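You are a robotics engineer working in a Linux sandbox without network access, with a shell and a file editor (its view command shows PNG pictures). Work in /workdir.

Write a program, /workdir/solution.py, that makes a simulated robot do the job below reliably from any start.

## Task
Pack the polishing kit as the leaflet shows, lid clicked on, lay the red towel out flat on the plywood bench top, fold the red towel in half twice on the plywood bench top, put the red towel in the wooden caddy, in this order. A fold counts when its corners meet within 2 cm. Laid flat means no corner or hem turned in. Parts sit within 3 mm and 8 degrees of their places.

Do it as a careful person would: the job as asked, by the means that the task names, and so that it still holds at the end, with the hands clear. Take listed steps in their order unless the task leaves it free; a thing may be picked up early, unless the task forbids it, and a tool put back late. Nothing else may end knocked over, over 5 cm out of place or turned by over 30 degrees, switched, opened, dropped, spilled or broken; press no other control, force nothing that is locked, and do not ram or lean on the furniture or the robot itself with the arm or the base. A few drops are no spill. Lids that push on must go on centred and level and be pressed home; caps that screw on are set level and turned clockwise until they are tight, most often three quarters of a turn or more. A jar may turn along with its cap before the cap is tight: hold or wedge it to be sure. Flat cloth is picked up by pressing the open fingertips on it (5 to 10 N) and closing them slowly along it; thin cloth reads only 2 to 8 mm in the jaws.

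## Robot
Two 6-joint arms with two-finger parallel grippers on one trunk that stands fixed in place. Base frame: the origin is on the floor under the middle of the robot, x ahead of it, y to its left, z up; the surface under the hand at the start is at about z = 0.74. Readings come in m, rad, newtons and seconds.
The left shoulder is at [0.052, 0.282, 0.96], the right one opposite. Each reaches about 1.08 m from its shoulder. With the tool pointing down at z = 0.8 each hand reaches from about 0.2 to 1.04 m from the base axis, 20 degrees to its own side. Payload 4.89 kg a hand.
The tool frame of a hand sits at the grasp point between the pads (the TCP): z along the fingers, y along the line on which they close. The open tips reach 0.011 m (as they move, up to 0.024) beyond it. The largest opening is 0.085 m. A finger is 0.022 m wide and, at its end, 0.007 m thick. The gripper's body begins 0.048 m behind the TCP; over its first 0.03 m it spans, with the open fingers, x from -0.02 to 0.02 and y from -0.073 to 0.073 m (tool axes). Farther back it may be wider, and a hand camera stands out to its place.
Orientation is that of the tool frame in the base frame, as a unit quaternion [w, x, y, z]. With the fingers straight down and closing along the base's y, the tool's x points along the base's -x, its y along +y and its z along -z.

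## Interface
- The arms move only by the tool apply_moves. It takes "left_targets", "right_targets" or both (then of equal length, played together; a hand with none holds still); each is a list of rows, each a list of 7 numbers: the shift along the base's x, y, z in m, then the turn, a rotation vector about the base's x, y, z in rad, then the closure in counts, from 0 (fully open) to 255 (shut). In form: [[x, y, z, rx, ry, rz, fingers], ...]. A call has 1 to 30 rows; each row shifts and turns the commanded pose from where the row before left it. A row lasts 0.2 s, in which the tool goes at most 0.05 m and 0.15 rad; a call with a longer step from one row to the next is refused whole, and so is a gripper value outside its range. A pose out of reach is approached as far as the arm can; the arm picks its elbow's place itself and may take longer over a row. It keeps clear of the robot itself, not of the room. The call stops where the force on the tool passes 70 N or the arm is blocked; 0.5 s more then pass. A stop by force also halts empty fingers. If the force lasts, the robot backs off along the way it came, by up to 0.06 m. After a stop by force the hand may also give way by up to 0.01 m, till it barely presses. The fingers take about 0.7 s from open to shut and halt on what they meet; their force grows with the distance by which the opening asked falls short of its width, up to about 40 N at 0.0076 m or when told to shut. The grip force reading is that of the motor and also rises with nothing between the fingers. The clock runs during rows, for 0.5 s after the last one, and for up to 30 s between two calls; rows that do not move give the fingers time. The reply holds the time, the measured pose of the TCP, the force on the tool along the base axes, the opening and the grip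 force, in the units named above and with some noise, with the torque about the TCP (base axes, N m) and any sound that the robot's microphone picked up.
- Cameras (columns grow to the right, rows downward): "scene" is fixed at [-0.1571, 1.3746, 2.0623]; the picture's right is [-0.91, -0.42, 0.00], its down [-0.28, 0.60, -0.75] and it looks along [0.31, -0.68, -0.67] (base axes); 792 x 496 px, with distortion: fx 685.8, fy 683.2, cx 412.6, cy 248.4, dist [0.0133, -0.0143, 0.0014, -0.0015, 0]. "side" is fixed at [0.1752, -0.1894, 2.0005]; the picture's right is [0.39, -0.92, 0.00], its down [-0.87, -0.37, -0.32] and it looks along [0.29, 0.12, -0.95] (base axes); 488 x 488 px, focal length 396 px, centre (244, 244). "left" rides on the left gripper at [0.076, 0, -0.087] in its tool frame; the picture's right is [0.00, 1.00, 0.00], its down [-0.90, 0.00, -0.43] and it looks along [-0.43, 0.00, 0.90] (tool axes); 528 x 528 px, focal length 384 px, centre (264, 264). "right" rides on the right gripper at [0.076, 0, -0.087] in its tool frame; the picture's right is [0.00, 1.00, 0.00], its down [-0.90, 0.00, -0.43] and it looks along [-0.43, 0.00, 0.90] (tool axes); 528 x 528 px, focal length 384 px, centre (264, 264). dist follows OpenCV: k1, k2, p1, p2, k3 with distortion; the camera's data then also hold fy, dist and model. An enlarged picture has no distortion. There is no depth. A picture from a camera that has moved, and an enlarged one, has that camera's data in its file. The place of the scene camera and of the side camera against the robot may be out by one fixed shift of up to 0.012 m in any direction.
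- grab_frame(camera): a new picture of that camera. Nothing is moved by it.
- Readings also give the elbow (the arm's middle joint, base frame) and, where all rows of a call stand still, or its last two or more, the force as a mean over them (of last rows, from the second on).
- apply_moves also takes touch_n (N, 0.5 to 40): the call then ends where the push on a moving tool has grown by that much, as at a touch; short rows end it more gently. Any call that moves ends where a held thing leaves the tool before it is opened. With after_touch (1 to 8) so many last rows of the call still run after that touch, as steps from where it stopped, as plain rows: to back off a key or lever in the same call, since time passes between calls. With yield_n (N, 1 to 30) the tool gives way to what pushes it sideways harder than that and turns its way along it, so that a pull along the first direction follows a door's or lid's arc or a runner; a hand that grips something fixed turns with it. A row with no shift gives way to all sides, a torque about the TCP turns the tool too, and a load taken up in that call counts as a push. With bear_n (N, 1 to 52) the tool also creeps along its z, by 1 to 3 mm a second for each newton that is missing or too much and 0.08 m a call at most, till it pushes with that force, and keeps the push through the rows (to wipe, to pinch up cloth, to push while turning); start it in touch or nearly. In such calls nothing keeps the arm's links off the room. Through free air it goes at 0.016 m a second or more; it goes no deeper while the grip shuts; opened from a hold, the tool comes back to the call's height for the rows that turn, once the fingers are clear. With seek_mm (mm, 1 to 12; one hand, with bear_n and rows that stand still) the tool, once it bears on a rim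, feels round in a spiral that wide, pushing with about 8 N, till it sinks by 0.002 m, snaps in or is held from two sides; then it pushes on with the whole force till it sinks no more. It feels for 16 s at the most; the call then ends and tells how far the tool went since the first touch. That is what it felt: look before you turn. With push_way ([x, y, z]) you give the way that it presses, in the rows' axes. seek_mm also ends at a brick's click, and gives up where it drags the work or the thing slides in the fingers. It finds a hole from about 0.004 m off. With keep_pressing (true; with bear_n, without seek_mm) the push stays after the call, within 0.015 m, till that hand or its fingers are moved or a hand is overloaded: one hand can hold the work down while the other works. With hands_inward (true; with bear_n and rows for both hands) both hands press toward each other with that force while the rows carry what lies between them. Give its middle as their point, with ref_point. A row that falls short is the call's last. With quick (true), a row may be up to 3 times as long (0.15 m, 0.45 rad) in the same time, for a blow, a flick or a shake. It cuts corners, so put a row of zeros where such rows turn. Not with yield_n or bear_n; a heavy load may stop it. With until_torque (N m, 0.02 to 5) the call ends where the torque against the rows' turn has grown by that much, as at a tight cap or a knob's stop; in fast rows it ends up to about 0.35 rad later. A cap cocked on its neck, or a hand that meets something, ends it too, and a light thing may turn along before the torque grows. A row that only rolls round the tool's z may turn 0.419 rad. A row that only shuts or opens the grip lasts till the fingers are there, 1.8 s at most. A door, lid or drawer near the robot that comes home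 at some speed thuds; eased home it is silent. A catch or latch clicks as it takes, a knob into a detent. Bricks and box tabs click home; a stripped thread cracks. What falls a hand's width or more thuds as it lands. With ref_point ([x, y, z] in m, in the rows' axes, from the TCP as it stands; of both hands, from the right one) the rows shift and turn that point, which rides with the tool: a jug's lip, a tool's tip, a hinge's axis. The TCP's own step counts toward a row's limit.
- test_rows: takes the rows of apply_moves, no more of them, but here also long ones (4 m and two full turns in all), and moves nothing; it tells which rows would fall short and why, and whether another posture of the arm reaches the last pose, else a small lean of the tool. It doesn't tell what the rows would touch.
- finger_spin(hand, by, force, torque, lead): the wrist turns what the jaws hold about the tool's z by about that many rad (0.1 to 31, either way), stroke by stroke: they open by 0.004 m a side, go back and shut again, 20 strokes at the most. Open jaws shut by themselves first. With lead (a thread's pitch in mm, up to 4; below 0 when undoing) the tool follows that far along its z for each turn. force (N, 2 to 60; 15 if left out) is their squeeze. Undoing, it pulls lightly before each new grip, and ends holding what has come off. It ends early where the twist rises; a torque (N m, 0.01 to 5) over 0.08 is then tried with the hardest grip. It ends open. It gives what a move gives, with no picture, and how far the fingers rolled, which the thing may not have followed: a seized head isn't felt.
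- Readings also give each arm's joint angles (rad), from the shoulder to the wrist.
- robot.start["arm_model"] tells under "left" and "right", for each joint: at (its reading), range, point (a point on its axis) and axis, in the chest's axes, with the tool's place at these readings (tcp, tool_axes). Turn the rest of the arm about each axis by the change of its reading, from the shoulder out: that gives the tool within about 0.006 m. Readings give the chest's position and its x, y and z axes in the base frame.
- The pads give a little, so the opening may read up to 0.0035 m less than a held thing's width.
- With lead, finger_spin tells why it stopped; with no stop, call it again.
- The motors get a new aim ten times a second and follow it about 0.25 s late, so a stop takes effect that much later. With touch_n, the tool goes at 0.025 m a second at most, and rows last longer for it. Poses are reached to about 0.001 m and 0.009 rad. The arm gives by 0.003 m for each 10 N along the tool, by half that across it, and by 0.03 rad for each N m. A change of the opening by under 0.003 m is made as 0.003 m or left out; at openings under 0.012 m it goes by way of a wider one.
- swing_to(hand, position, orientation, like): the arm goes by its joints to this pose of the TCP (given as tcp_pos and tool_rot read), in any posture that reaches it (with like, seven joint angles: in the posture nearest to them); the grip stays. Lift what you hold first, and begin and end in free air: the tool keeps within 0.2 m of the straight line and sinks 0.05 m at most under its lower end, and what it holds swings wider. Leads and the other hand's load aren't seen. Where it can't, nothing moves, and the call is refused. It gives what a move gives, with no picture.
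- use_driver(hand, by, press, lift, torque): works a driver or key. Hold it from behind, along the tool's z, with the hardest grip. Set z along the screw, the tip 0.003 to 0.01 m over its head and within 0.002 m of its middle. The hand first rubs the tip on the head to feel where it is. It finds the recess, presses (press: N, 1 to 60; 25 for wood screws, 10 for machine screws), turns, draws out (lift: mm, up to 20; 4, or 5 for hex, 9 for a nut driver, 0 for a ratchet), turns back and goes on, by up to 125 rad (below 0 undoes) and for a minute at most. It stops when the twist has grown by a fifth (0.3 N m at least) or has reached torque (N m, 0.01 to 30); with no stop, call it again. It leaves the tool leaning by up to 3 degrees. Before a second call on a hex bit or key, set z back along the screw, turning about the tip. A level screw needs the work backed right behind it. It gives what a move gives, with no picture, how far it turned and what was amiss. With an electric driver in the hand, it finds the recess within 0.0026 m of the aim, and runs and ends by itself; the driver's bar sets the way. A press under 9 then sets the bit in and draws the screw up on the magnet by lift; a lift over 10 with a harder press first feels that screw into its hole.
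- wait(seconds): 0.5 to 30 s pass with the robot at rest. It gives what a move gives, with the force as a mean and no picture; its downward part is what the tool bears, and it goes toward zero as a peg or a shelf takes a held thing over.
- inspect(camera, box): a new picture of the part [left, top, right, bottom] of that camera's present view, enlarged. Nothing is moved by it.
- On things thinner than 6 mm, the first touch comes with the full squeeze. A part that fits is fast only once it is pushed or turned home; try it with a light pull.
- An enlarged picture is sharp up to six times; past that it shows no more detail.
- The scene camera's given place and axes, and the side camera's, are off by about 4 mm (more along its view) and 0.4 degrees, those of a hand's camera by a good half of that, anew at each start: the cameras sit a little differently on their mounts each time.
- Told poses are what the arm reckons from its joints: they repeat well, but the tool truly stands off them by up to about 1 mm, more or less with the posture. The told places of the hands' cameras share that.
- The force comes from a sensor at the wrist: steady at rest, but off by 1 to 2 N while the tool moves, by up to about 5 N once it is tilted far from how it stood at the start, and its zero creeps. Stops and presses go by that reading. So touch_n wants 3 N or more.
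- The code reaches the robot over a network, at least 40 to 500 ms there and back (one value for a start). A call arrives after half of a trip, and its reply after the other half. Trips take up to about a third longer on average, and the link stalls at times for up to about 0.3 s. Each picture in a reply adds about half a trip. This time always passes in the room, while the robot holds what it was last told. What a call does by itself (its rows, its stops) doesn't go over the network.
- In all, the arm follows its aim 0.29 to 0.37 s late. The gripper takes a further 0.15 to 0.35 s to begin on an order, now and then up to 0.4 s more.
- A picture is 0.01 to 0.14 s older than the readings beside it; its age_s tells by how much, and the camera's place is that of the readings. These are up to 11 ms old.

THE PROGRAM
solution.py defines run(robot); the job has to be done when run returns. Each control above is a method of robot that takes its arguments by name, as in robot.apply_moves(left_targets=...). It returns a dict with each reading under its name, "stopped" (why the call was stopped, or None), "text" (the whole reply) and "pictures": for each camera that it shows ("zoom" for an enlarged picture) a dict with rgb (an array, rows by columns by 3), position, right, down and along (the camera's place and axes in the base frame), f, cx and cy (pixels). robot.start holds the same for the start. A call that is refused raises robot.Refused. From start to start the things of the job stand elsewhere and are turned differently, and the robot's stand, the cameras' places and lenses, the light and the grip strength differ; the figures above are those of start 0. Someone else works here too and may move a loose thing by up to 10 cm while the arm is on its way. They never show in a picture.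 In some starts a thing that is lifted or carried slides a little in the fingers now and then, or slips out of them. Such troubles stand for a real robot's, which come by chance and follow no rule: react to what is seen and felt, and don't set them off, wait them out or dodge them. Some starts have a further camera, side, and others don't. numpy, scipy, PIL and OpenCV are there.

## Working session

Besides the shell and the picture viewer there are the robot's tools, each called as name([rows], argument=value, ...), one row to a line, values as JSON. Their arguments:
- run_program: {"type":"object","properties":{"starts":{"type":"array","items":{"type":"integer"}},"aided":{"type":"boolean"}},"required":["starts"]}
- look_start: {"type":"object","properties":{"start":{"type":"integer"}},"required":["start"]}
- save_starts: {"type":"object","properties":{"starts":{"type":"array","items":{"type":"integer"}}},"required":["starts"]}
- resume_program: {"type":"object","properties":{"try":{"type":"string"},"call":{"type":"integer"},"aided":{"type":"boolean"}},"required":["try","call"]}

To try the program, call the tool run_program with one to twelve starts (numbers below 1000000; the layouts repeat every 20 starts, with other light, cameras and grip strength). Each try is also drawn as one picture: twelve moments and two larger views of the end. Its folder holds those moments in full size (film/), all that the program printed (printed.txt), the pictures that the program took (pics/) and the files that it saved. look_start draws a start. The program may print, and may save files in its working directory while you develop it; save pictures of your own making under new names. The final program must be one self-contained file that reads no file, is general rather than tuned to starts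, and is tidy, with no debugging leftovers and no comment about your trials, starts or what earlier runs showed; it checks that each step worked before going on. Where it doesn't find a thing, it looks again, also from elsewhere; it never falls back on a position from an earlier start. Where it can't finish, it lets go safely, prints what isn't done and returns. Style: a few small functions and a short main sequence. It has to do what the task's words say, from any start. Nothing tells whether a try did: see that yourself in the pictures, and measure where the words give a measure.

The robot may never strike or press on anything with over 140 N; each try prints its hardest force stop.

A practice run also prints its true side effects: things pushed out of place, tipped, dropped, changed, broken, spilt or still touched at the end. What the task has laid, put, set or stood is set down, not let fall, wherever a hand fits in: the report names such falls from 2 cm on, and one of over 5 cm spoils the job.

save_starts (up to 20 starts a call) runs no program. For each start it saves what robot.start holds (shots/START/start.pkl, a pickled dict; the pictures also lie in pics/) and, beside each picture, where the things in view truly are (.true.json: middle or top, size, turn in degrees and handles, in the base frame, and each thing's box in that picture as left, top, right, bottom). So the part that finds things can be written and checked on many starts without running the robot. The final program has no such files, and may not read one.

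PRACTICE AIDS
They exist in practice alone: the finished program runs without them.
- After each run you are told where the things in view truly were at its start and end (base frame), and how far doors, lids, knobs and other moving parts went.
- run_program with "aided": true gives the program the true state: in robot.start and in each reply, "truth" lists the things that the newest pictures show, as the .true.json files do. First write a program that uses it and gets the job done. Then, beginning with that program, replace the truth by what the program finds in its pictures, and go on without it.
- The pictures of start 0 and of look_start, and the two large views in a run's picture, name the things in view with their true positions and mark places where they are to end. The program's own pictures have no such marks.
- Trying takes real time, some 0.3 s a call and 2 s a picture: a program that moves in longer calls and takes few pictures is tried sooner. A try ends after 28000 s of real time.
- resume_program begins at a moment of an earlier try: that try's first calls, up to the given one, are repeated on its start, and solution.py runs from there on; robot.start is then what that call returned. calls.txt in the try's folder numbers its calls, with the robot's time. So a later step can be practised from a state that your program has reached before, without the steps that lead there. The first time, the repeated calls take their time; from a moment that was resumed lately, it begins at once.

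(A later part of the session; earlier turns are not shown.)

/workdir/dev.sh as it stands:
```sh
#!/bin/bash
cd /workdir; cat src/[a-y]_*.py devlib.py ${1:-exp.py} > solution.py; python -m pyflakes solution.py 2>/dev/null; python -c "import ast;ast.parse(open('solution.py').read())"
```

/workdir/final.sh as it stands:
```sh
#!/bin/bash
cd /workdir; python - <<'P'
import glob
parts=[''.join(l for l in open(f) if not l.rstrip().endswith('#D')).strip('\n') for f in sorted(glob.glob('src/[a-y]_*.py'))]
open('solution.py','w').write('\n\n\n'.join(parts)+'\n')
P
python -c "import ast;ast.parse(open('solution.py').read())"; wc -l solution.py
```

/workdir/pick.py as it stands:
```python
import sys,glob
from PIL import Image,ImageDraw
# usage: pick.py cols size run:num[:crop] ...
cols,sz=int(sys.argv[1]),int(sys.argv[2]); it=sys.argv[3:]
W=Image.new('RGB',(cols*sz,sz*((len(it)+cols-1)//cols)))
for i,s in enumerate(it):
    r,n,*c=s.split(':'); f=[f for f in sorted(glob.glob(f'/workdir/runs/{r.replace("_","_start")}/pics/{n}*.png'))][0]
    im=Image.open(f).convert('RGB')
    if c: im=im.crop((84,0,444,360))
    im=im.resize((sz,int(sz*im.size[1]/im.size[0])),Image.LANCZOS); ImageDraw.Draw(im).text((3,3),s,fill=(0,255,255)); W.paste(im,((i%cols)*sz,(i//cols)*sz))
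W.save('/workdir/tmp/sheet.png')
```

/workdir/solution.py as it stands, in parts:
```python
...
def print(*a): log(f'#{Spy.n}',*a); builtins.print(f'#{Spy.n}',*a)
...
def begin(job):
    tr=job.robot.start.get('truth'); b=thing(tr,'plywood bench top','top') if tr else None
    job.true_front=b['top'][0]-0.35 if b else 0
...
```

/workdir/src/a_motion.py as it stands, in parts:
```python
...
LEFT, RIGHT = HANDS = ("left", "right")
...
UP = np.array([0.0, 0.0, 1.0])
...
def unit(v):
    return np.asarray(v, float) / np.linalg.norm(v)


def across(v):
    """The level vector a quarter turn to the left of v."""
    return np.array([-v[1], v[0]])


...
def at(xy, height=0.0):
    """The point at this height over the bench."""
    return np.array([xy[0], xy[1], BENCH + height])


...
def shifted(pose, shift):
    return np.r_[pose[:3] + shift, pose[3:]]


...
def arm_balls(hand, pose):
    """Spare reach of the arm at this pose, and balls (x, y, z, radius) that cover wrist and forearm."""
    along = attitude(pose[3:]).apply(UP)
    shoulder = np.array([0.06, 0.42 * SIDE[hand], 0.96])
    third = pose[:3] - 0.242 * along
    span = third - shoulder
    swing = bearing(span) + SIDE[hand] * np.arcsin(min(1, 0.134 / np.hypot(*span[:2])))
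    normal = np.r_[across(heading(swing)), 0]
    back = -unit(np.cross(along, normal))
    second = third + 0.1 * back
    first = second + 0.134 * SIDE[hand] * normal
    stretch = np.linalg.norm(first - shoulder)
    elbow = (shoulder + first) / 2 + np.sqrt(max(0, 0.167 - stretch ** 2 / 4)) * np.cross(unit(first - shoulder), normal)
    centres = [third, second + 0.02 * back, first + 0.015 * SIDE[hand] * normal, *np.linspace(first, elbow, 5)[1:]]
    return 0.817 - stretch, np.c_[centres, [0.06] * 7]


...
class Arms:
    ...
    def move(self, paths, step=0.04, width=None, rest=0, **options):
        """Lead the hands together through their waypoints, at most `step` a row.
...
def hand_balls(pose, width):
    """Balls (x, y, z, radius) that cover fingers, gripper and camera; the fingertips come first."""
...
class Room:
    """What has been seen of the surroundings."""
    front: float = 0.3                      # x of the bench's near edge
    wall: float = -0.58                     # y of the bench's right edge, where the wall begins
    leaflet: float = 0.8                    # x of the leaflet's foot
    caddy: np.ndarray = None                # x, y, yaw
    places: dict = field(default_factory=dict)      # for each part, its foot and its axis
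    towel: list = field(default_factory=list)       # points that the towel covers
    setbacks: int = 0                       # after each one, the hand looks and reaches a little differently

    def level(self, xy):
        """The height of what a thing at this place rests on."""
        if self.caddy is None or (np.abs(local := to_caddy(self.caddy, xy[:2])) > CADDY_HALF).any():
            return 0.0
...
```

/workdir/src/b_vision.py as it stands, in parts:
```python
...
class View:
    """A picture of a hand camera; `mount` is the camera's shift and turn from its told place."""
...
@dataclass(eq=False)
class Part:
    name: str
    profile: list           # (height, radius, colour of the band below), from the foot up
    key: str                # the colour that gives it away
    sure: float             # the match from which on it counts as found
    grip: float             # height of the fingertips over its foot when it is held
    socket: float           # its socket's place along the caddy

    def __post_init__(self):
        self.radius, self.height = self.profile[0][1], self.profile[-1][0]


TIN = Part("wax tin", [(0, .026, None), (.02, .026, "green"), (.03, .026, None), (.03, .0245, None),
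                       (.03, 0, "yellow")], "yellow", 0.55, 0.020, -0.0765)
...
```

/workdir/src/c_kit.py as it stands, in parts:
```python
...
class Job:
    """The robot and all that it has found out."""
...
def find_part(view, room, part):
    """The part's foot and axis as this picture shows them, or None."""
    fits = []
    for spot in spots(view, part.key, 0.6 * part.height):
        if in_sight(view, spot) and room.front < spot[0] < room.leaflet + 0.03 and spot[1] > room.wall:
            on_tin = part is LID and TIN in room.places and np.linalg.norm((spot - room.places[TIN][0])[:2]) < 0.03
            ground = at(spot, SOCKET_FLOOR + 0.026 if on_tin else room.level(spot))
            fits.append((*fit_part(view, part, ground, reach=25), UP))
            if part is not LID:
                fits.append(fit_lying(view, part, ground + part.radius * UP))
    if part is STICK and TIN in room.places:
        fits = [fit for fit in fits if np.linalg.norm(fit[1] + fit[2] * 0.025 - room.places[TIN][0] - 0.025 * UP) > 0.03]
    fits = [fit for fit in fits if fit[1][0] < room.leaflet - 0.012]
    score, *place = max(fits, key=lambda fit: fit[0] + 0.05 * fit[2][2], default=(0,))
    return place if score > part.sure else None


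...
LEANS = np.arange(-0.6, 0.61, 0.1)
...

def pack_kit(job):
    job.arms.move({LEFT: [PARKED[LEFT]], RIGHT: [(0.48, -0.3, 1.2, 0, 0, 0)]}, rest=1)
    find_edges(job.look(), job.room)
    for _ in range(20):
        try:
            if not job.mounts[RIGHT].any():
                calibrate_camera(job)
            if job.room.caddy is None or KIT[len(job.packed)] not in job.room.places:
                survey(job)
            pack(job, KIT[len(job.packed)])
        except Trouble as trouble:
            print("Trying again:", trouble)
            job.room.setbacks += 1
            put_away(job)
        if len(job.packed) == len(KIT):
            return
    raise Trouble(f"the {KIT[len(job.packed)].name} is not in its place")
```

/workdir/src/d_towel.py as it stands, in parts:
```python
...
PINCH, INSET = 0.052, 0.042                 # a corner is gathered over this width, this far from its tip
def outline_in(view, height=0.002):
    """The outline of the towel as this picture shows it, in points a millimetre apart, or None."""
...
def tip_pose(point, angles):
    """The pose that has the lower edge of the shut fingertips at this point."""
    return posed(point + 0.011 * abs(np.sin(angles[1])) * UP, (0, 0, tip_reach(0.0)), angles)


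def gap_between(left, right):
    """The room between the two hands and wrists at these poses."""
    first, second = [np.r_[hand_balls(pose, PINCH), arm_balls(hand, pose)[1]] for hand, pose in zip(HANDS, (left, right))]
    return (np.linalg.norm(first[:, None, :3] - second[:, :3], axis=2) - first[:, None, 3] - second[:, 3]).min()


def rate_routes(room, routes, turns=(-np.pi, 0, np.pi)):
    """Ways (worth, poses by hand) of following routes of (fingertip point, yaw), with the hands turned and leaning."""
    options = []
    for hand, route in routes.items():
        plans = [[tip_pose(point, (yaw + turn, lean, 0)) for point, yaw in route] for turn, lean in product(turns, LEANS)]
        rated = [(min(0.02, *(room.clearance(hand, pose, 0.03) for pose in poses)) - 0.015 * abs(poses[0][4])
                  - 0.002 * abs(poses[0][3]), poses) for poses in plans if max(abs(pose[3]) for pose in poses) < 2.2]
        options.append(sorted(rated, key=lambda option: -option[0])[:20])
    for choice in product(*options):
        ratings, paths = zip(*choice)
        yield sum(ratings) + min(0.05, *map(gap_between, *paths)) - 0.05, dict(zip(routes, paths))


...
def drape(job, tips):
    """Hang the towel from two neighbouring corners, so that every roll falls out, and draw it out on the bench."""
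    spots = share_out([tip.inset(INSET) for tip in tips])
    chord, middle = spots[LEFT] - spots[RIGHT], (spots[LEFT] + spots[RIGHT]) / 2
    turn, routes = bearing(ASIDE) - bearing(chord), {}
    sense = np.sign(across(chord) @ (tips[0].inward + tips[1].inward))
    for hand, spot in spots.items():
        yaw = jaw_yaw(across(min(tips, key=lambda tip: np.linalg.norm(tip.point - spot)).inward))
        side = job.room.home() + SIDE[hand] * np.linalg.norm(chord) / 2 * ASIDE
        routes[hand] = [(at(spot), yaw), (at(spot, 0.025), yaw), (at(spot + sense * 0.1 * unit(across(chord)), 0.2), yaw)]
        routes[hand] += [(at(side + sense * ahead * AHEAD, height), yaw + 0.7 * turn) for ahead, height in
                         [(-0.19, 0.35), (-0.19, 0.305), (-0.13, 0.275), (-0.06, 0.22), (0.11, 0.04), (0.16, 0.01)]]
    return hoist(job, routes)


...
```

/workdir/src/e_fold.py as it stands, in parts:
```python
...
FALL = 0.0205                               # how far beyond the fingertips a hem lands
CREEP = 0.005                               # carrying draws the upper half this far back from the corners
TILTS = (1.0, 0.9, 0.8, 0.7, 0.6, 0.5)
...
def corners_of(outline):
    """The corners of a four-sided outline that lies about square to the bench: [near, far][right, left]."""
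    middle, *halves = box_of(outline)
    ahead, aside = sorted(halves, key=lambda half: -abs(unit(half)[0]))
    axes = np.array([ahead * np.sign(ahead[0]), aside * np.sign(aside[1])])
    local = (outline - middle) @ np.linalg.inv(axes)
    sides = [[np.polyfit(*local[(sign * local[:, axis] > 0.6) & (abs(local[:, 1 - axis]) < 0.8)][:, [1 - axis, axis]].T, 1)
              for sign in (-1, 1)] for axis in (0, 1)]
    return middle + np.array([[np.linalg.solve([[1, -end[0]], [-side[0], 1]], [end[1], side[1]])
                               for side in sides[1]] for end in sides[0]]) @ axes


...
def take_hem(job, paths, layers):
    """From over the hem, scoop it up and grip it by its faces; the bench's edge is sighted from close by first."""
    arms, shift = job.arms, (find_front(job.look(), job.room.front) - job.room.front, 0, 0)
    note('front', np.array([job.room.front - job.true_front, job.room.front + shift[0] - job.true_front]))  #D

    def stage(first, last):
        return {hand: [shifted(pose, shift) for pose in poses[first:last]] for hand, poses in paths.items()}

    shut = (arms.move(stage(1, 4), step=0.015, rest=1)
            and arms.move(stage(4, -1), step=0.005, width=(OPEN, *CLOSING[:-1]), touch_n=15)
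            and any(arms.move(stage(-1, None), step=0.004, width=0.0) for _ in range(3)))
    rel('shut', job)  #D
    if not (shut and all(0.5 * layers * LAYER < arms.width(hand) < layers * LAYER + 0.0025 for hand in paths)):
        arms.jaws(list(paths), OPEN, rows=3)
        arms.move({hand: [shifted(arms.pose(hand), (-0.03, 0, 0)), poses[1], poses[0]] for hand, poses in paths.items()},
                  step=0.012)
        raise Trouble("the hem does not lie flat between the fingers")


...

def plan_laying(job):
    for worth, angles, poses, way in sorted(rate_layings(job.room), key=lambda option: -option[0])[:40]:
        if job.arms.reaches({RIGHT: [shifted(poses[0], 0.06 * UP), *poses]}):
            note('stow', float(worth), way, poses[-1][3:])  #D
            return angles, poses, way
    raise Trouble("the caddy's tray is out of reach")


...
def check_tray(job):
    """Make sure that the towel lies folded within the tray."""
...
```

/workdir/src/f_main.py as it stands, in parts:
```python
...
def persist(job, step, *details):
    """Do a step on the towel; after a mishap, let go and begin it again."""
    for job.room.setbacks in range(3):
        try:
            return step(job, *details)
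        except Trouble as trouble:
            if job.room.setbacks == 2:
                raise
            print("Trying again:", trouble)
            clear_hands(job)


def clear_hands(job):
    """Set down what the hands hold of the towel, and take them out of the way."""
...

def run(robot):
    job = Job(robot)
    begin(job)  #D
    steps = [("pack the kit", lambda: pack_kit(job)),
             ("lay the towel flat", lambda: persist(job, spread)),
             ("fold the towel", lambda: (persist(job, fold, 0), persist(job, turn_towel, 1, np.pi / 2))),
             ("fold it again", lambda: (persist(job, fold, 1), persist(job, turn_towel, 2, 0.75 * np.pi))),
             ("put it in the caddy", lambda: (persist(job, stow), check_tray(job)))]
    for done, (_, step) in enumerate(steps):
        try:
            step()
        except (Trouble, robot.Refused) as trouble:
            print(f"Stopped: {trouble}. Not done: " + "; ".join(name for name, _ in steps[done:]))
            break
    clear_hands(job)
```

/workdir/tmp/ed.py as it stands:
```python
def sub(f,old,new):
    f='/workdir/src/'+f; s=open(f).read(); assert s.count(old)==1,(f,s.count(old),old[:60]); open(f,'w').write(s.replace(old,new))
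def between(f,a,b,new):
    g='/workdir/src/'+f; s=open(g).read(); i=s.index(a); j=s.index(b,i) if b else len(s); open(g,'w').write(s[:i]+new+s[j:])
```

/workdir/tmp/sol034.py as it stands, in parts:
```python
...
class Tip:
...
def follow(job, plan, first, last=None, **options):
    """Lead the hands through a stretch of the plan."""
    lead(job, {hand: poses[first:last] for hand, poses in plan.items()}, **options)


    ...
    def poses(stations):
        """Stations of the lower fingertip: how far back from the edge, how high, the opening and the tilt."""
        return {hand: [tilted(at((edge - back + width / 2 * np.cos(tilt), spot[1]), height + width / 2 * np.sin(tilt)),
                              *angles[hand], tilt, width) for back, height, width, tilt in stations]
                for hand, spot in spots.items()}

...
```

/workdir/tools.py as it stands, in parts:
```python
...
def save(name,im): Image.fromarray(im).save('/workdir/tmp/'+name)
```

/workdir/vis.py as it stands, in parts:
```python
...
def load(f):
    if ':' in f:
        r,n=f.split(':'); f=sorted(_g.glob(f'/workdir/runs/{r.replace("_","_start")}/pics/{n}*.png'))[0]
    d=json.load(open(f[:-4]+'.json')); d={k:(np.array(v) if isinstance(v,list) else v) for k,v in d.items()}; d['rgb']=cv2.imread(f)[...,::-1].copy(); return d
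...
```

View /workdir/tmp/sheet.png

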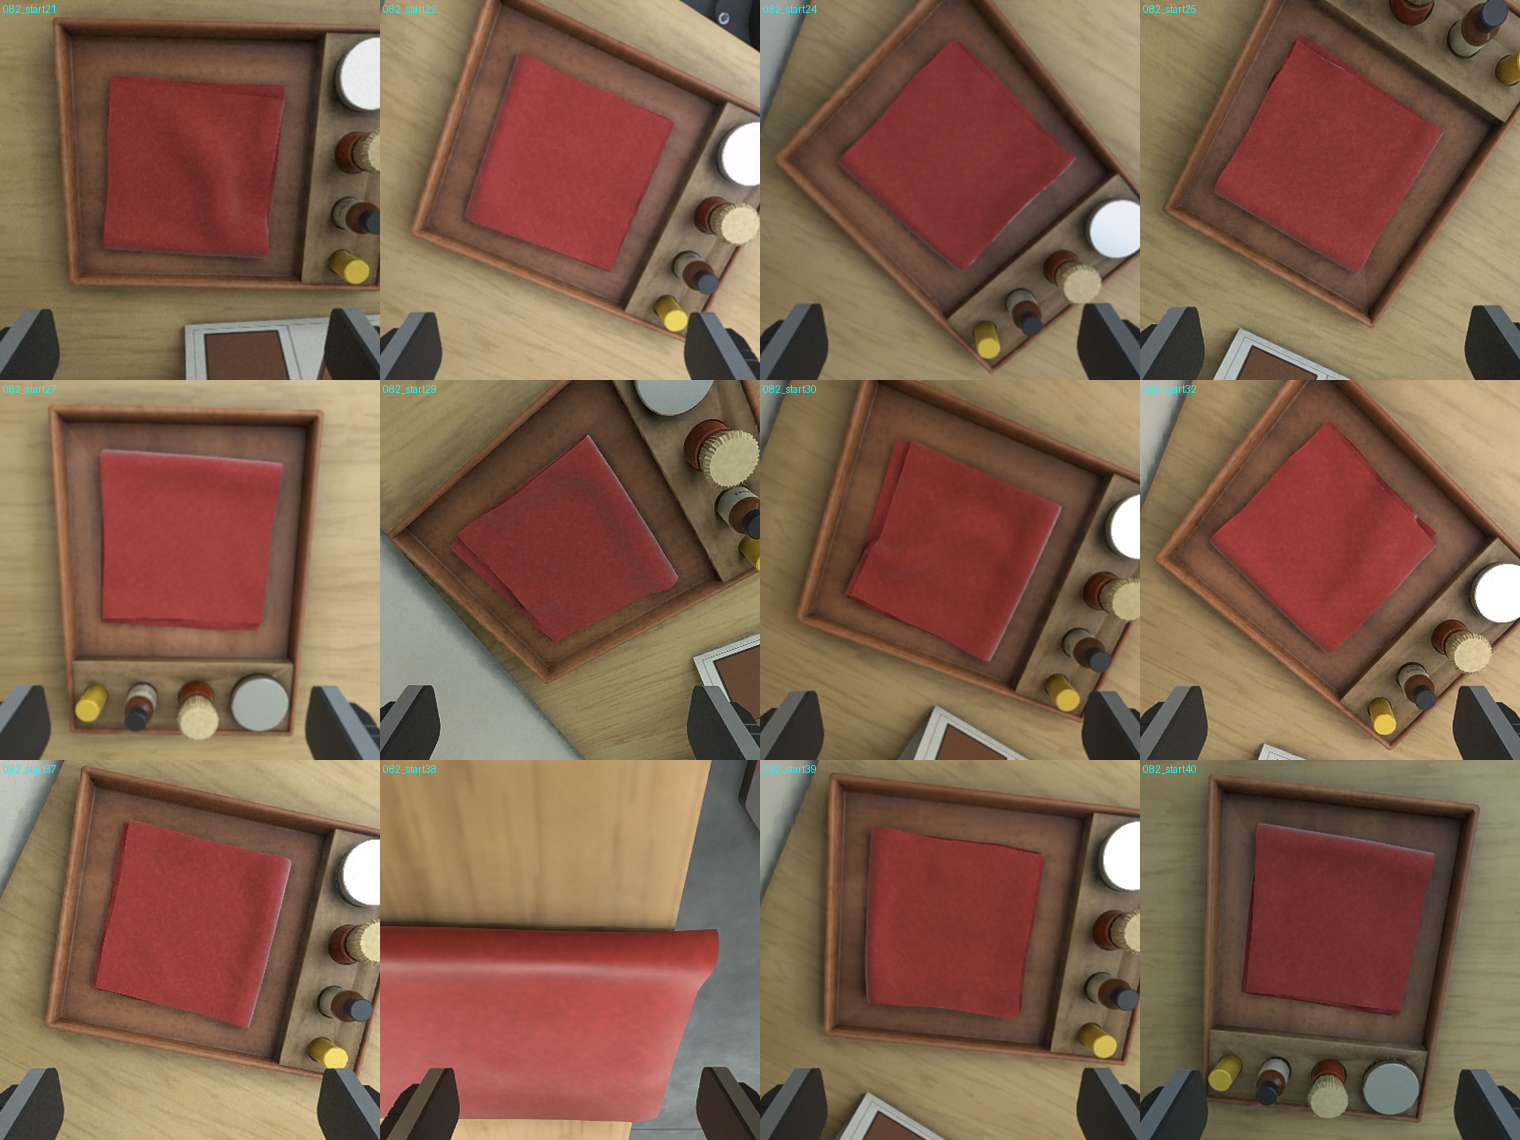

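```bash
cd /workdir; sed -i 's/^CREEP = 0.005 /CREEP = 0.004 /' src/e_fold.py; ./final.sh; awk 'length>120{print FILENAME": "FNR": "length}' src/*.py | while read f n l; do n=${n%:}; sed -n "${n}p" ${f%:} | grep -q '#D$' || echo "$f$n $l"; done; python - <<'E'
import ast,re
s=open('solution.py').read(); t=ast.parse(s)
print('nodoc',[n.name for n in ast.walk(t) if isinstance(n,(ast.FunctionDef,ast.ClassDef)) and not ast.get_docstring(n) and n.end_lineno-n.lineno>2])
names=[n.name for n in ast.walk(t) if isinstance(n,(ast.FunctionDef,ast.ClassDef))]+[x.id for n in t.body if isinstance(n,ast.Assign) for g in n.targets for x in ast.walk(g) if isinstance(x,ast.Name)]
print('once',[n for n in names if len(re.findall(r'\b'+n+r'\b',s))<2])
print('long',[(n.name,n.end_lineno-n.lineno) for n in ast.walk(t) if isinstance(n,ast.FunctionDef) and n.end_lineno-n.lineno>21])
for n in ast.walk(t):
    if isinstance(n,ast.FunctionDef):
        used={x.id for x in ast.walk(n) if isinstance(x,ast.Name)}
        u=[a.arg for a in n.args.args if a.arg not in used]
        if u: print('unused',n.name,u)
E
python -m pyflakes solution.py
```

```text
1430 solution.py
src/a_motion.py:90 121
src/c_kit.py:37 121
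src/d_towel.py:105 122
src/d_towel.py:113 122
src/d_towel.py:220 122
src/e_fold.py:17 123
src/e_fold.py:94 121
nodoc ['Part', 'pack_kit', 'plan_laying', 'run', '__init__', '__init__', 'remount', 'lying', 'match', 'errors', '__init__', 'at']
once ['run', '__post_init__']
long [('find_caddy', 27), ('survey', 22)]
python3.13: No module named pyflakes
```

```bash
cd /workdir/tmp; cat > e8.py <<'E'
from ed import *
sub('a_motion.py','''    elbow = (shoulder + first) / 2 + np.sqrt(max(0, 0.167 - stretch ** 2 / 4)) * np.cross(unit(first - shoulder), normal)
''','''    bend = np.sqrt(max(0, 0.167 - stretch ** 2 / 4))
    elbow = (shoulder + first) / 2 + bend * np.cross(unit(first - shoulder), normal)
''')
sub('a_motion.py','''    front: float = 0.3                      # x of the bench's near edge
    wall: float = -0.58                     # y of the bench's right edge, where the wall begins
    leaflet: float = 0.8                    # x of the leaflet's foot
''','''    front: float = None                     # x of the bench's near edge
    wall: float = None                      # y of the bench's right edge, where the wall begins
    leaflet: float = None                   # x of the leaflet's foot
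''')
sub('b_vision.py','''class Part:
    name''','''class Part:
    """A round part of the kit."""
    name''')
sub('c_kit.py','''        fits = [fit for fit in fits if np.linalg.norm(fit[1] + fit[2] * 0.025 - room.places[TIN][0] - 0.025 * UP) > 0.03]
''','''        wax = room.places[TIN][0] + 0.025 * UP          # it is as yellow as the stick
        fits = [fit for fit in fits if np.linalg.norm(fit[1] + fit[2] * part.height / 2 - wax) > 0.03]
''')
sub('c_kit.py','''def pack_kit(job):
''','''def pack_kit(job):
    """Put the parts into their places in the leaflet's order."""
''')
sub('d_towel.py','''    first, second = [np.r_[hand_balls(pose, PINCH), arm_balls(hand, pose)[1]] for hand, pose in zip(HANDS, (left, right))]
''','''    first, second = [np.r_[hand_balls(pose, PINCH), arm_balls(hand, pose)[1]]
                     for hand, pose in [(LEFT, left), (RIGHT, right)]]
''')
sub('d_towel.py','''        plans = [[tip_pose(point, (yaw + turn, lean, 0)) for point, yaw in route] for turn, lean in product(turns, LEANS)]
''','''        plans = [[tip_pose(point, (yaw + turn, lean, 0)) for point, yaw in route]
                 for turn, lean in product(turns, LEANS)]
''')
sub('d_towel.py','''        routes[hand] = [(at(spot), yaw), (at(spot, 0.025), yaw), (at(spot + sense * 0.1 * unit(across(chord)), 0.2), yaw)]
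''','''        routes[hand] = [(at(spot + sense * ahead * unit(across(chord)), height), yaw)
                        for ahead, height in [(0, 0), (0, 0.025), (0.1, 0.2)]]
''')
sub('e_fold.py','''    sides = [[np.polyfit(*local[(sign * local[:, axis] > 0.6) & (abs(local[:, 1 - axis]) < 0.8)][:, [1 - axis, axis]].T, 1)
              for sign in (-1, 1)] for axis in (0, 1)]
    return middle + np.array([[np.linalg.solve([[1, -end[0]], [-side[0], 1]], [end[1], side[1]])
                               for side in sides[1]] for end in sides[0]]) @ axes
''','''
    def hems(along, out):
        chosen = [(sign * out > 0.6) & (abs(along) < 0.8) for sign in (-1, 1)]
        return [np.polyfit(along[points], out[points], 1) for points in chosen]

    return middle + np.array([[np.linalg.solve([[1, -end[0]], [-side[0], 1]], [end[1], side[1]])
                               for side in hems(*local.T)] for end in hems(*local.T[::-1])]) @ axes
''')
sub('e_fold.py','''        arms.move({hand: [shifted(arms.pose(hand), (-0.03, 0, 0)), poses[1], poses[0]] for hand, poses in paths.items()},
                  step=0.012)
''','''        arms.move({hand: [shifted(arms.pose(hand), (-0.03, 0, 0)), *poses[1::-1]] for hand, poses in paths.items()},
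                  step=0.012)
''')
sub('e_fold.py','''def plan_laying(job):
''','''def plan_laying(job):
    """The best way of laying the towel in the tray that the arm can follow."""
''')
between('f_main.py','def run(robot)',None,'''def lay_flat(job):
    persist(job, spread)


def fold_twice(job):
    """After each fold, the towel is turned so that the side to be taken next faces the robot."""
    for folds, angle in enumerate((0.5 * np.pi, 0.75 * np.pi)):
        persist(job, fold, folds)
        persist(job, turn_towel, folds + 1, angle)


def put_in_caddy(job):
    persist(job, stow)
    check_tray(job)


def run(robot):
    job = Job(robot)
    begin(job)  #D
    steps = {"pack the kit": pack_kit, "lay the towel flat": lay_flat,
             "fold the towel twice": fold_twice, "put the towel in the caddy": put_in_caddy}
    for done, step in enumerate(steps.values()):
        try:
            step(job)
        except Exception as trouble:        # whatever it was, the hands must still let go
            print(f"Stopped: {trouble}. Not done: " + "; ".join(list(steps)[done:]))
            break
    clear_hands(job)
''')
sub('f_main.py','''    for job.room.setbacks in range(3):
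        try:
            return step(job, *details)
        except Trouble as trouble:
            if job.room.setbacks == 2:
''','''    for setbacks in range(3):
        job.room.setbacks = setbacks
        try:
            return step(job, *details)
        except Trouble as trouble:
            if setbacks == 2:
''')
E
python e8.py; cd ..; cat > tmp/t.py <<'E'
from vis import *
v=View(load('075_38:233')); print(corners_of(outline_in(v)))
v=View(load('075_38:288')); print(corners_of(outline_in(v)))
E
./py tmp/t.py; ./final.sh; awk 'length>120' solution.py; grep -n "note(\|#D\|tw(\|rel(" solution.py
```

```text
[[[ 0.5947 -0.1208]
  [ 0.5928  0.1962]]

 [[ 0.9123 -0.1205]
  [ 0.9083  0.1956]]]
[[[ 0.5271 -0.0233]
  [ 0.5306  0.1323]]

 [[ 0.8484 -0.04  ]
  [ 0.8524  0.1157]]]
1455 solution.py
```

```bash
cd /workdir; ./dev.sh
```

```text
(no output)
```

run_program(starts=[38,23,26,28,31,33,34,35,36,58], aided=true)

```text
start 38: the program ran to its end; ended at 745 s after 362 calls; force stops 0; side effects: none; picture: runs/083_start38/film.png
truly, at the start (base frame, m): wooden caddy middle [0.805, -0.442, 0.755], turned 3.0 degrees; wax tin middle [0.924, -0.166, 0.755], turned 14.0 degrees; round waxing brush middle [0.576, 0.003, 0.777], turned 155.0 degrees; phial of polish middle [0.798, -0.087, 0.776], turned -38.0 degrees; carnauba stick middle [0.703, -0.176, 0.765], turned 173.0 degrees; tin lid middle [0.823, -0.211, 0.745], turned -101.0 degrees; red towel middle [0.753, 0.157, 0.744], its own corners [[0.71, 0.135, 0.742], [0.585, -0.003, 0.741], [0.759, 0.199, 0.742], [0.929, 0.307, 0.741]], 67% lying open; plywood bench top top [0.89, -0.085, 0.74], turned -90.0 degrees; wooden caddy top [0.808, -0.479, 0.745], turned 3.0 degrees
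truly, at the end (base frame, m): wooden caddy middle [0.806, -0.442, 0.755], turned 3.0 degrees; wax tin middle [0.722, -0.335, 0.767], turned 21.0 degrees; round waxing brush middle [0.785, -0.331, 0.788], turned 167.0 degrees; phial of polish middle [0.84, -0.327, 0.788], turned -20.0 degrees; carnauba stick middle [0.888, -0.325, 0.777], turned -153.0 degrees; tin lid middle [0.722, -0.335, 0.779], turned -56.0 degrees; red towel middle [0.808, -0.491, 0.749], its own corners [[0.729, -0.563, 0.751], [0.727, -0.565, 0.748], [0.725, -0.566, 0.746], [0.735, -0.561, 0.761]], 26% lying open; plywood bench top top [0.89, -0.085, 0.74], turned -90.0 degrees; wooden caddy top [0.808, -0.479, 0.745], turned 3.0 degrees
#21 Trying again: the way down to the wax tin is blocked
#42 Trying again: the wax tin slipped out
#96 Trying again: the brush is not where it was
#140 Trying again: the phial does not go in
spreads 6 slides 2 gaps 1:3 1:3 2:9 2:8 2:9 Y:11

start 23: the program ran to its end; ended at 491 s after 261 calls; force stops 0; side effects: none; picture: runs/083_start23/film.png
truly, at the start (base frame, m): wooden caddy middle [0.713, -0.334, 0.755], turned 12.0 degrees; wax tin middle [0.852, -0.062, 0.755], turned -25.0 degrees; round waxing brush middle [0.646, -0.088, 0.776], turned -176.0 degrees; phial of polish middle [0.817, 0.087, 0.776], turned -41.0 degrees; carnauba stick middle [0.542, -0.001, 0.765], turned 26.0 degrees; tin lid middle [0.728, -0.029, 0.745], turned 57.0 degrees; red towel middle [0.667, 0.217, 0.744], its own corners [[0.629, 0.185, 0.742], [0.538, 0.026, 0.741], [0.664, 0.259, 0.742], [0.808, 0.4, 0.741]], 68% lying open; plywood bench top top [0.84, 0.015, 0.74], turned -90.0 degrees; wooden caddy top [0.72, -0.37, 0.745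], turned 12.0 degrees
truly, at the end (base frame, m): wooden caddy middle [0.713, -0.334, 0.755], turned 12.0 degrees; wax tin middle [0.72, -0.077, 0.755], turned 32.0 degrees; round waxing brush middle [0.646, -0.088, 0.776], turned -176.0 degrees; phial of polish middle [0.817, 0.087, 0.776], turned -41.0 degrees; carnauba stick middle [0.542, -0.001, 0.765], turned 26.0 degrees; tin lid middle [0.732, -0.015, 0.745], turned 60.0 degrees; red towel middle [0.667, 0.217, 0.744], its own corners [[0.629, 0.185, 0.742], [0.538, 0.026, 0.741], [0.664, 0.259, 0.742], [0.808, 0.4, 0.741]], 68% lying open; plywood bench top top [0.84, 0.015, 0.74], turned -90.0 degrees; wooden caddy top [0.72, -0.37, 0.745], turned 12.0 degrees
#24 Trying again: the wax tin slipped out
#42 Trying again: the wax tin slipped out
#54 Trying again: cannot see the wax tin
#66 Trying again: cannot see the wax tin
#78 Trying again: cannot see the wax tin
#90 Trying again: cannot see the wax tin
#102 Trying again: cannot see the wax tin
#114 Trying again: cannot see the wax tin
#126 Trying again: cannot see the wax tin
#138 Trying again: cannot see the wax tin
#150 Trying again: cannot see the wax tin
#162 Trying again: cannot see the wax tin
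#174 Trying again: cannot see the wax tin
#186 Trying again: cannot see the wax tin
#198 Trying again: cannot see the wax tin
#210 Trying again: cannot see the wax tin
#222 Trying again: cannot see the wax tin
#234 Trying again: cannot see the wax tin
#246 Trying again: cannot see the wax tin
#258 Trying again: cannot see the wax tin
#260 Stopped: the wax tin is not in its place. Not done: pack the kit; lay the towel flat; fold the towel twice; put the towel in the caddy
spreads 0 slides 0 gaps

start 26: the program ran to its end; ended at 629 s after 284 calls; force stops 0; side effects: none; picture: runs/083_start26/film.png
truly, at the start (base frame, m): wooden caddy middle [0.752, -0.422, 0.755], turned 88.0 degrees; wax tin middle [0.884, -0.216, 0.755], turned -97.0 degrees; round waxing brush middle [0.691, -0.214, 0.776], turned 116.0 degrees; phial of polish middle [0.752, -0.241, 0.776], turned -125.0 degrees; carnauba stick middle [0.701, -0.108, 0.765], turned 82.0 degrees; tin lid middle [0.851, -0.098, 0.745], turned 179.0 degrees; red towel middle [0.776, 0.108, 0.744], its own corners [[0.745, 0.07, 0.742], [0.684, -0.102, 0.745], [0.766, 0.148, 0.742], [0.882, 0.313, 0.741]], 68% lying open; plywood bench top top [0.89, -0.085, 0.74], turned -90.0 degrees; wooden caddy top [0.789, -0.424, 0.745], turned 88.0 degrees
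truly, at the end (base frame, m): wooden caddy middle [0.752, -0.422, 0.755], turned 88.0 degrees; wax tin middle [0.638, -0.494, 0.767], turned -97.0 degrees; round waxing brush middle [0.64, -0.432, 0.788], turned -175.0 degrees; phial of polish middle [0.642, -0.377, 0.788], turned -56.0 degrees; carnauba stick middle [0.644, -0.329, 0.777], turned 162.0 degrees; tin lid middle [0.638, -0.494, 0.779], turned 180.0 degrees; red towel middle [0.786, -0.428, 0.75], its own corners [[0.706, -0.499, 0.75], [0.703, -0.493, 0.748], [0.7, -0.501, 0.746], [0.709, -0.5, 0.752]], 26% lying open; plywood bench top top [0.89, -0.085, 0.74], turned -90.0 degrees; wooden caddy top [0.789, -0.424, 0.745], turned 88.0 degrees
spreads 5 slides 2 gaps 1:5 1:6 2:13 2:12 2:13 Y:9

start 28: the program ran to its end; ended at 630 s after 304 calls; force stops 0; side effects: none; picture: runs/083_start28/film.png
truly, at the start (base frame, m): wooden caddy middle [0.721, -0.292, 0.755], turned 104.0 degrees; wax tin middle [0.878, -0.03, 0.755], turned -172.0 degrees; round waxing brush middle [0.534, -0.042, 0.776], turned -161.0 degrees; phial of polish middle [0.717, 0.006, 0.776], turned 72.0 degrees; carnauba stick middle [0.634, -0.023, 0.765], turned -69.0 degrees; tin lid middle [0.731, -0.092, 0.745], turned 98.0 degrees; red towel middle [0.719, 0.257, 0.744], its own corners [[0.676, 0.234, 0.742], [0.555, 0.096, 0.741], [0.725, 0.299, 0.742], [0.893, 0.409, 0.741]], 67% lying open; plywood bench top top [0.84, 0.015, 0.74], turned -90.0 degrees; wooden caddy top [0.757, -0.283, 0.745], turned 104.0 degrees
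truly, at the end (base frame, m): wooden caddy middle [0.721, -0.291, 0.755], turned 104.0 degrees; wax tin middle [0.631, -0.393, 0.767], turned 153.0 degrees; round waxing brush middle [0.615, -0.332, 0.788], turned 141.0 degrees; phial of polish middle [0.602, -0.278, 0.788], turned 15.0 degrees; carnauba stick middle [0.59, -0.232, 0.777], turned -138.0 degrees; tin lid middle [0.631, -0.393, 0.779], turned 52.0 degrees; red towel middle [0.755, -0.287, 0.749], its own corners [[0.667, -0.226, 0.75], [0.668, -0.221, 0.748], [0.665, -0.219, 0.746], [0.666, -0.231, 0.751]], 26% lying open; plywood bench top top [0.84, 0.015, 0.74], turned -90.0 degrees; wooden caddy top [0.757, -0.282, 0.745], turned 104.0 degrees
spreads 5 slides 3 gaps 1:3 1:3 2:8 2:9 2:10 Y:12

start 31: the program ran to its end; ended at 712 s after 312 calls; force stops 0; side effects: none; picture: runs/083_start31/film.png
truly, at the start (base frame, m): wooden caddy middle [0.684, -0.364, 0.755], turned -31.0 degrees; wax tin middle [0.761, -0.022, 0.755], turned -90.0 degrees; round waxing brush middle [0.59, -0.05, 0.776], turned 129.0 degrees; phial of polish middle [0.5, -0.086, 0.776], turned -31.0 degrees; carnauba stick middle [0.521, -0.033, 0.765], turned -73.0 degrees; tin lid middle [0.789, -0.107, 0.745], turned 138.0 degrees; red towel middle [0.668, 0.239, 0.744], its own corners [[0.622, 0.222, 0.742], [0.485, 0.099, 0.741], [0.678, 0.28, 0.742], [0.859, 0.37, 0.741]], 68% lying open; plywood bench top top [0.79, 0.015, 0.74], turned -90.0 degrees; wooden caddy top [0.665, -0.396, 0.745], turned -31.0 degrees
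truly, at the end (base frame, m): wooden caddy middle [0.684, -0.364, 0.755], turned -31.0 degrees; wax tin middle [0.676, -0.228, 0.767], turned -78.0 degrees; round waxing brush middle [0.729, -0.26, 0.788], turned 106.0 degrees; phial of polish middle [0.776, -0.288, 0.788], turned -89.0 degrees; carnauba stick middle [0.818, -0.313, 0.777], turned -96.0 degrees; tin lid middle [0.676, -0.228, 0.779], turned 138.0 degrees; red towel middle [0.666, -0.393, 0.749], its own corners [[0.775, -0.365, 0.749], [0.769, -0.365, 0.748], [0.769, -0.365, 0.746], [0.771, -0.366, 0.752]], 26% lying open; plywood bench top top [0.79, 0.015, 0.74], turned -90.0 degrees; wooden caddy top [0.665, -0.395, 0.745], turned -31.0 degrees
spreads 5 slides 3 gaps 1:5 1:4 2:8 2:9 2:8 Y:6

start 33: the program ran to its end; ended at 629 s after 302 calls; force stops 0; side effects: none; picture: runs/083_start33/film.png
truly, at the start (base frame, m): wooden caddy middle [0.678, -0.313, 0.755], turned -90.0 degrees; wax tin middle [0.824, -0.116, 0.755], turned -46.0 degrees; round waxing brush middle [0.561, -0.14, 0.776], turned -112.0 degrees; phial of polish middle [0.627, -0.086, 0.776], turned 107.0 degrees; carnauba stick middle [0.667, -0.155, 0.765], turned 68.0 degrees; tin lid middle [0.721, -0.086, 0.745], turned 87.0 degrees; red towel middle [0.69, 0.194, 0.744], its own corners [[0.659, 0.155, 0.742], [0.603, -0.02, 0.741], [0.678, 0.234, 0.742], [0.789, 0.402, 0.741]], 68% lying open; plywood bench top top [0.84, -0.035, 0.74], turned -90.0 degrees; wooden caddy top [0.641, -0.313, 0.745], turned -90.0 degrees; leaflet middle [0.997, -0.235, 0.873], turned -97.0 degrees
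truly, at the end (base frame, m): wooden caddy middle [0.677, -0.313, 0.755], turned -90.0 degrees; wax tin middle [0.789, -0.234, 0.767], turned -47.0 degrees; round waxing brush middle [0.789, -0.298, 0.788], turned 145.0 degrees; phial of polish middle [0.789, -0.352, 0.788], turned 27.0 degrees; carnauba stick middle [0.789, -0.4, 0.777], turned 56.0 degrees; tin lid middle [0.789, -0.234, 0.779], turned 86.0 degrees; red towel middle [0.638, -0.306, 0.75], its own corners [[0.716, -0.237, 0.75], [0.721, -0.235, 0.748], [0.724, -0.227, 0.746], [0.709, -0.234, 0.754]], 26% lying open; plywood bench top top [0.84, -0.035, 0.74], turned -90.0 degrees; wooden caddy top [0.64, -0.313, 0.745], turned -90.0 degrees
spreads 6 slides 2 gaps 1:7 1:7 2:5 2:6 2:6 Y:16

start 34: the program ran to its end; ended at 596 s after 304 calls; force stops 0; side effects: none; picture: runs/083_start34/film.png
truly, at the start (base frame, m): wooden caddy middle [0.575, -0.339, 0.755], turned -116.0 degrees; wax tin middle [0.695, -0.104, 0.755], turned 71.0 degrees; round waxing brush middle [0.612, 0.009, 0.776], turned -165.0 degrees; phial of polish middle [0.433, -0.056, 0.776], turned 111.0 degrees; carnauba stick middle [0.387, 0.111, 0.765], turned 179.0 degrees; tin lid middle [0.568, -0.09, 0.745], turned -49.0 degrees; red towel middle [0.577, 0.262, 0.744], its own corners [[0.532, 0.242, 0.742], [0.403, 0.112, 0.741], [0.586, 0.303, 0.742], [0.761, 0.402, 0.741]], 68% lying open; plywood bench top top [0.69, 0.015, 0.74], turned -90.0 degrees; wooden caddy top [0.542, -0.323, 0.745], turned -116.0 degrees; leaflet middle [0.893, -0.034, 0.873], turned -91.0 degrees
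truly, at the end (base frame, m): wooden caddy middle [0.575, -0.339, 0.755], turned -116.0 degrees; wax tin middle [0.71, -0.32, 0.767], turned 72.0 degrees; round waxing brush middle [0.681, -0.377, 0.788], turned -108.0 degrees; phial of polish middle [0.657, -0.426, 0.788], turned 173.0 degrees; carnauba stick middle [0.636, -0.468, 0.777], turned -113.0 degrees; tin lid middle [0.71, -0.32, 0.779], turned -48.0 degrees; red towel middle [0.538, -0.322, 0.75], its own corners [[0.646, -0.293, 0.749], [0.639, -0.297, 0.748], [0.642, -0.291, 0.746], [0.64, -0.288, 0.751]], 26% lying open; plywood bench top top [0.69, 0.015, 0.74], turned -90.0 degrees; wooden caddy top [0.542, -0.323, 0.745], turned -116.0 degrees
spreads 4 slides 3 gaps 1:7 1:6 2:10 2:10 2:10 Y:9

start 35: the program ran to its end; ended at 619 s after 298 calls; force stops 0; side effects: none; picture: runs/083_start35/film.png
truly, at the start (base frame, m): wooden caddy middle [0.723, -0.358, 0.755], turned -103.0 degrees; wax tin middle [0.846, -0.157, 0.755], turned 164.0 degrees; round waxing brush middle [0.76, -0.032, 0.776], turned 125.0 degrees; phial of polish middle [0.642, -0.089, 0.776], turned 41.0 degrees; carnauba stick middle [0.584, -0.157, 0.765], turned 52.0 degrees; tin lid middle [0.749, -0.114, 0.745], turned -14.0 degrees; red towel middle [0.735, 0.186, 0.744], its own corners [[0.7, 0.151, 0.742], [0.624, -0.017, 0.741], [0.728, 0.227, 0.742], [0.857, 0.381, 0.741]], 68% lying open; plywood bench top top [0.84, -0.035, 0.74], turned -90.0 degrees; wooden caddy top [0.687, -0.35, 0.745], turned -103.0 degrees
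truly, at the end (base frame, m): wooden caddy middle [0.723, -0.359, 0.755], turned -103.0 degrees; wax tin middle [0.85, -0.31, 0.767], turned 163.0 degrees; round waxing brush middle [0.835, -0.372, 0.788], turned -166.0 degrees; phial of polish middle [0.822, -0.425, 0.788], turned 110.0 degrees; carnauba stick middle [0.811, -0.471, 0.777], turned -17.0 degrees; tin lid middle [0.85, -0.31, 0.779], turned -60.0 degrees; red towel middle [0.684, -0.346, 0.749], its own corners [[0.783, -0.296, 0.749], [0.781, -0.297, 0.748], [0.782, -0.298, 0.746], [0.777, -0.293, 0.755]], 26% lying open; plywood bench top top [0.84, -0.035, 0.74], turned -90.0 degrees; wooden caddy top [0.687, -0.351, 0.745], turned -103.0 degrees
spreads 4 slides 4 gaps 1:2 1:3 2:7 2:8 2:8 Y:7

start 36: the program ran to its end; ended at 586 s after 304 calls; force stops 0; side effects: none; picture: runs/083_start36/film.png
truly, at the start (base frame, m): wooden caddy middle [0.582, -0.327, 0.755], turned -122.0 degrees; wax tin middle [0.688, -0.065, 0.755], turned -87.0 degrees; round waxing brush middle [0.526, -0.062, 0.776], turned 159.0 degrees; phial of polish middle [0.644, 0.077, 0.776], turned 157.0 degrees; carnauba stick middle [0.375, -0.044, 0.765], turned -132.0 degrees; tin lid middle [0.604, -0.084, 0.745], turned 119.0 degrees; red towel middle [0.553, 0.244, 0.744], its own corners [[0.521, 0.206, 0.742], [0.461, 0.032, 0.741], [0.542, 0.284, 0.742], [0.657, 0.45, 0.741]], 68% lying open; plywood bench top top [0.69, 0.015, 0.74], turned -90.0 degrees; wooden caddy top [0.551, -0.308, 0.745], turned -122.0 degrees
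truly, at the end (base frame, m): wooden caddy middle [0.583, -0.327, 0.755], turned -122.0 degrees; wax tin middle [0.719, -0.322, 0.767], turned -87.0 degrees; round waxing brush middle [0.684, -0.376, 0.788], turned -155.0 degrees; phial of polish middle [0.655, -0.423, 0.788], turned -145.0 degrees; carnauba stick middle [0.63, -0.462, 0.777], turned -74.0 degrees; tin lid middle [0.719, -0.322, 0.779], turned 119.0 degrees; red towel middle [0.553, -0.304, 0.748], its own corners [[0.66, -0.288, 0.749], [0.661, -0.286, 0.747], [0.659, -0.29, 0.746], [0.657, -0.281, 0.751]], 27% lying open; plywood bench top top [0.69, 0.015, 0.74], turned -90.0 degrees; wooden caddy top [0.552, -0.308, 0.745], turned -122.0 degrees
spreads 4 slides 3 gaps 1:3 1:4 2:7 2:7 2:7 Y:9

start 58: the program ran to its end; ended at 634 s after 304 calls; force stops 0; side effects: none; picture: runs/083_start58/film.png
truly, at the start (base frame, m): wooden caddy middle [0.805, -0.443, 0.755], turned 3.0 degrees; wax tin middle [0.924, -0.167, 0.755], turned 14.0 degrees; round waxing brush middle [0.576, 0.003, 0.777], turned 155.0 degrees; phial of polish middle [0.798, -0.087, 0.776], turned -38.0 degrees; carnauba stick middle [0.703, -0.177, 0.765], turned 173.0 degrees; tin lid middle [0.823, -0.211, 0.745], turned -101.0 degrees; red towel middle [0.753, 0.157, 0.744], its own corners [[0.71, 0.135, 0.742], [0.585, -0.003, 0.741], [0.759, 0.199, 0.742], [0.929, 0.307, 0.741]], 67% lying open; plywood bench top top [0.89, -0.085, 0.74], turned -90.0 degrees; wooden caddy top [0.807, -0.48, 0.745], turned 3.0 degrees
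truly, at the end (base frame, m): wooden caddy middle [0.803, -0.441, 0.755], turned 3.0 degrees; wax tin middle [0.72, -0.334, 0.767], turned 14.0 degrees; round waxing brush middle [0.783, -0.33, 0.788], turned 155.0 degrees; phial of polish middle [0.837, -0.327, 0.788], turned -38.0 degrees; carnauba stick middle [0.885, -0.324, 0.777], turned 173.0 degrees; tin lid middle [0.72, -0.334, 0.779], turned 167.0 degrees; red towel middle [0.804, -0.48, 0.749], its own corners [[0.729, -0.55, 0.754], [0.733, -0.561, 0.749], [0.729, -0.562, 0.748], [0.737, -0.556, 0.757]], 26% lying open; plywood bench top top [0.89, -0.085, 0.74], turned -90.0 degrees; wooden caddy top [0.806, -0.478, 0.745], turned 3.0 degrees
#42 Trying again: the tin lid is not where it was
spreads 4 slides 3 gaps 1:8 1:8 2:10 2:10 2:10 Y:12
```

```bash
cd /workdir; grep -v "cannot see" runs/083_start23/log.txt | head -30 | cut -c1-170; ls runs/083_start23/pics | grep png | head -24 | tr '\n' ' '; python - <<'E'
import glob
from PIL import Image
R=[p for p in sorted(glob.glob('/workdir/runs/083_start23/pics/*right.png'))][5:17]
W=Image.new('RGB',(6*300,600))
for i,p in enumerate(R): W.paste(Image.open(p).convert('RGB').resize((300,300),Image.LANCZOS),(i%6*300,i//6*300))
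W.save('/workdir/tmp/sheet.png'); print([p[-13:-10] for p in R])
E
```

```text
#16 track wax tin 0.921 [-2.7 -7.5 -0. ]
#18 track wax tin 0.927 [ 0.  -0.1  0. ]
#21 track wax tin 0.936 [ 0.2 -0.2 -0. ]
#24 ! apply_moves stopped in row 7 (right hand): the held thing left the tool; the commanded pose is now the measured one []
#24 Trying again: the wax tin slipped out
#34 track wax tin 0.922 [-1.2 -1.5 -0. ]
#36 track wax tin 0.929 [ 0.1 -0.1  0. ]
#39 track wax tin 0.939 [-0.2 -0.4 -0. ]
#42 ! apply_moves stopped in row 12 (right hand): the held thing left the tool; the commanded pose is now the measured one []
#42 Trying again: the wax tin slipped out
#260 Stopped: the wax tin is not in its place. Not done: pack the kit; lay the towel flat; fold the towel twice; put the towel in the caddy
000_left.png 000_right.png 000_scene.png 000_side.png 002_right.png 005_right.png 008_right.png 010_right.png 013_right.png 016_right.png 018_right.png 021_right.png 023_right.png 027_right.png 036_right.png 038_right.png 041_right.png 043_right.png 046_right.png 049_right.png 059_right.png 061_right.png 064_right.png 066_right.png ['013', '016', '018', '021', '023', '027', '036', '038', '041', '043', '046', '049']
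```

View /workdir/tmp/sheet.png

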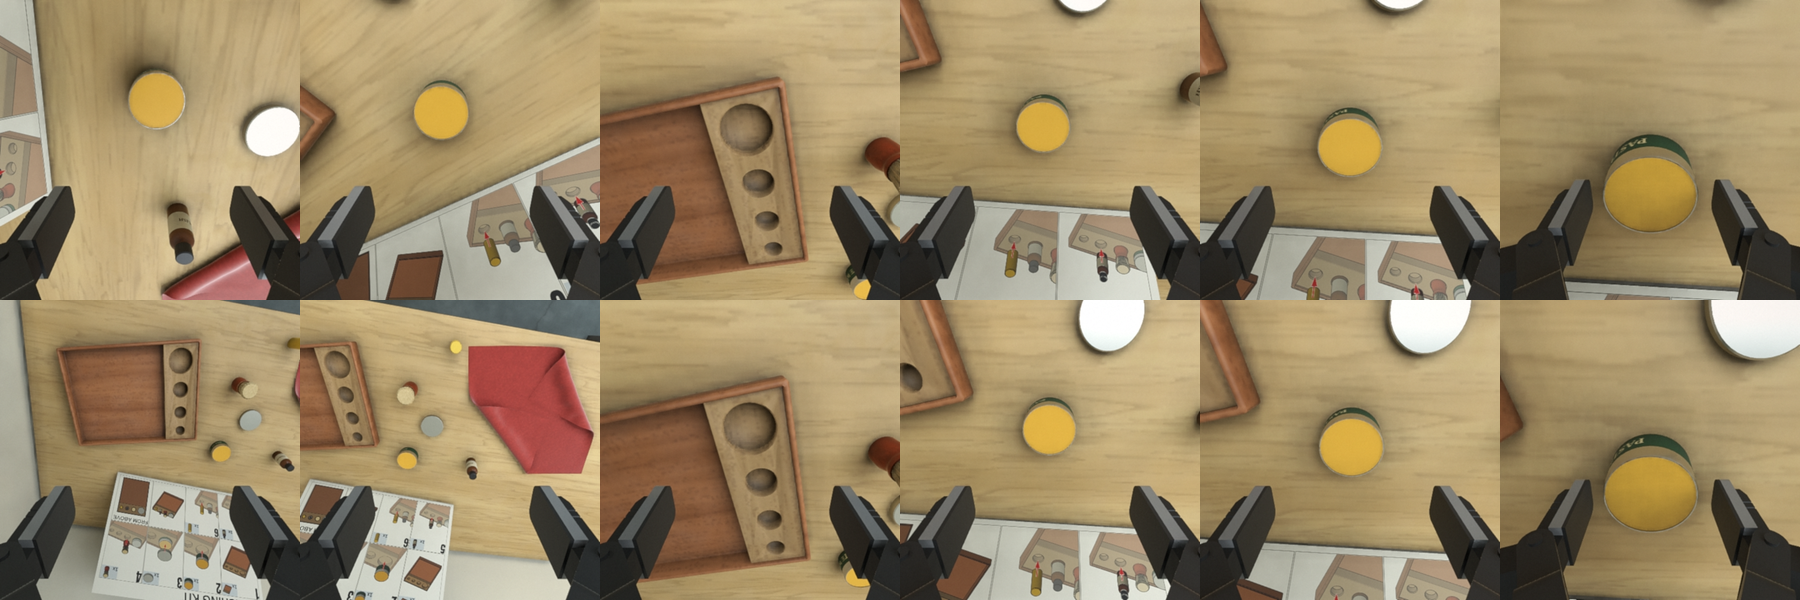

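```bash
cd /workdir; python pick.py 3 450 083_23:059 083_23:061 083_23:064; sed -n 38,46p runs/083_start23/calls.txt
```

```text
38 74.8 s apply_moves
39 74.9 s grab_frame
40 77.5 s apply_moves
41 79.5 s apply_moves
42 82.7 s apply_moves
43 84.2 s apply_moves
44 85.4 s apply_moves
45 89.6 s apply_moves
46 89.7 s grab_frame
```

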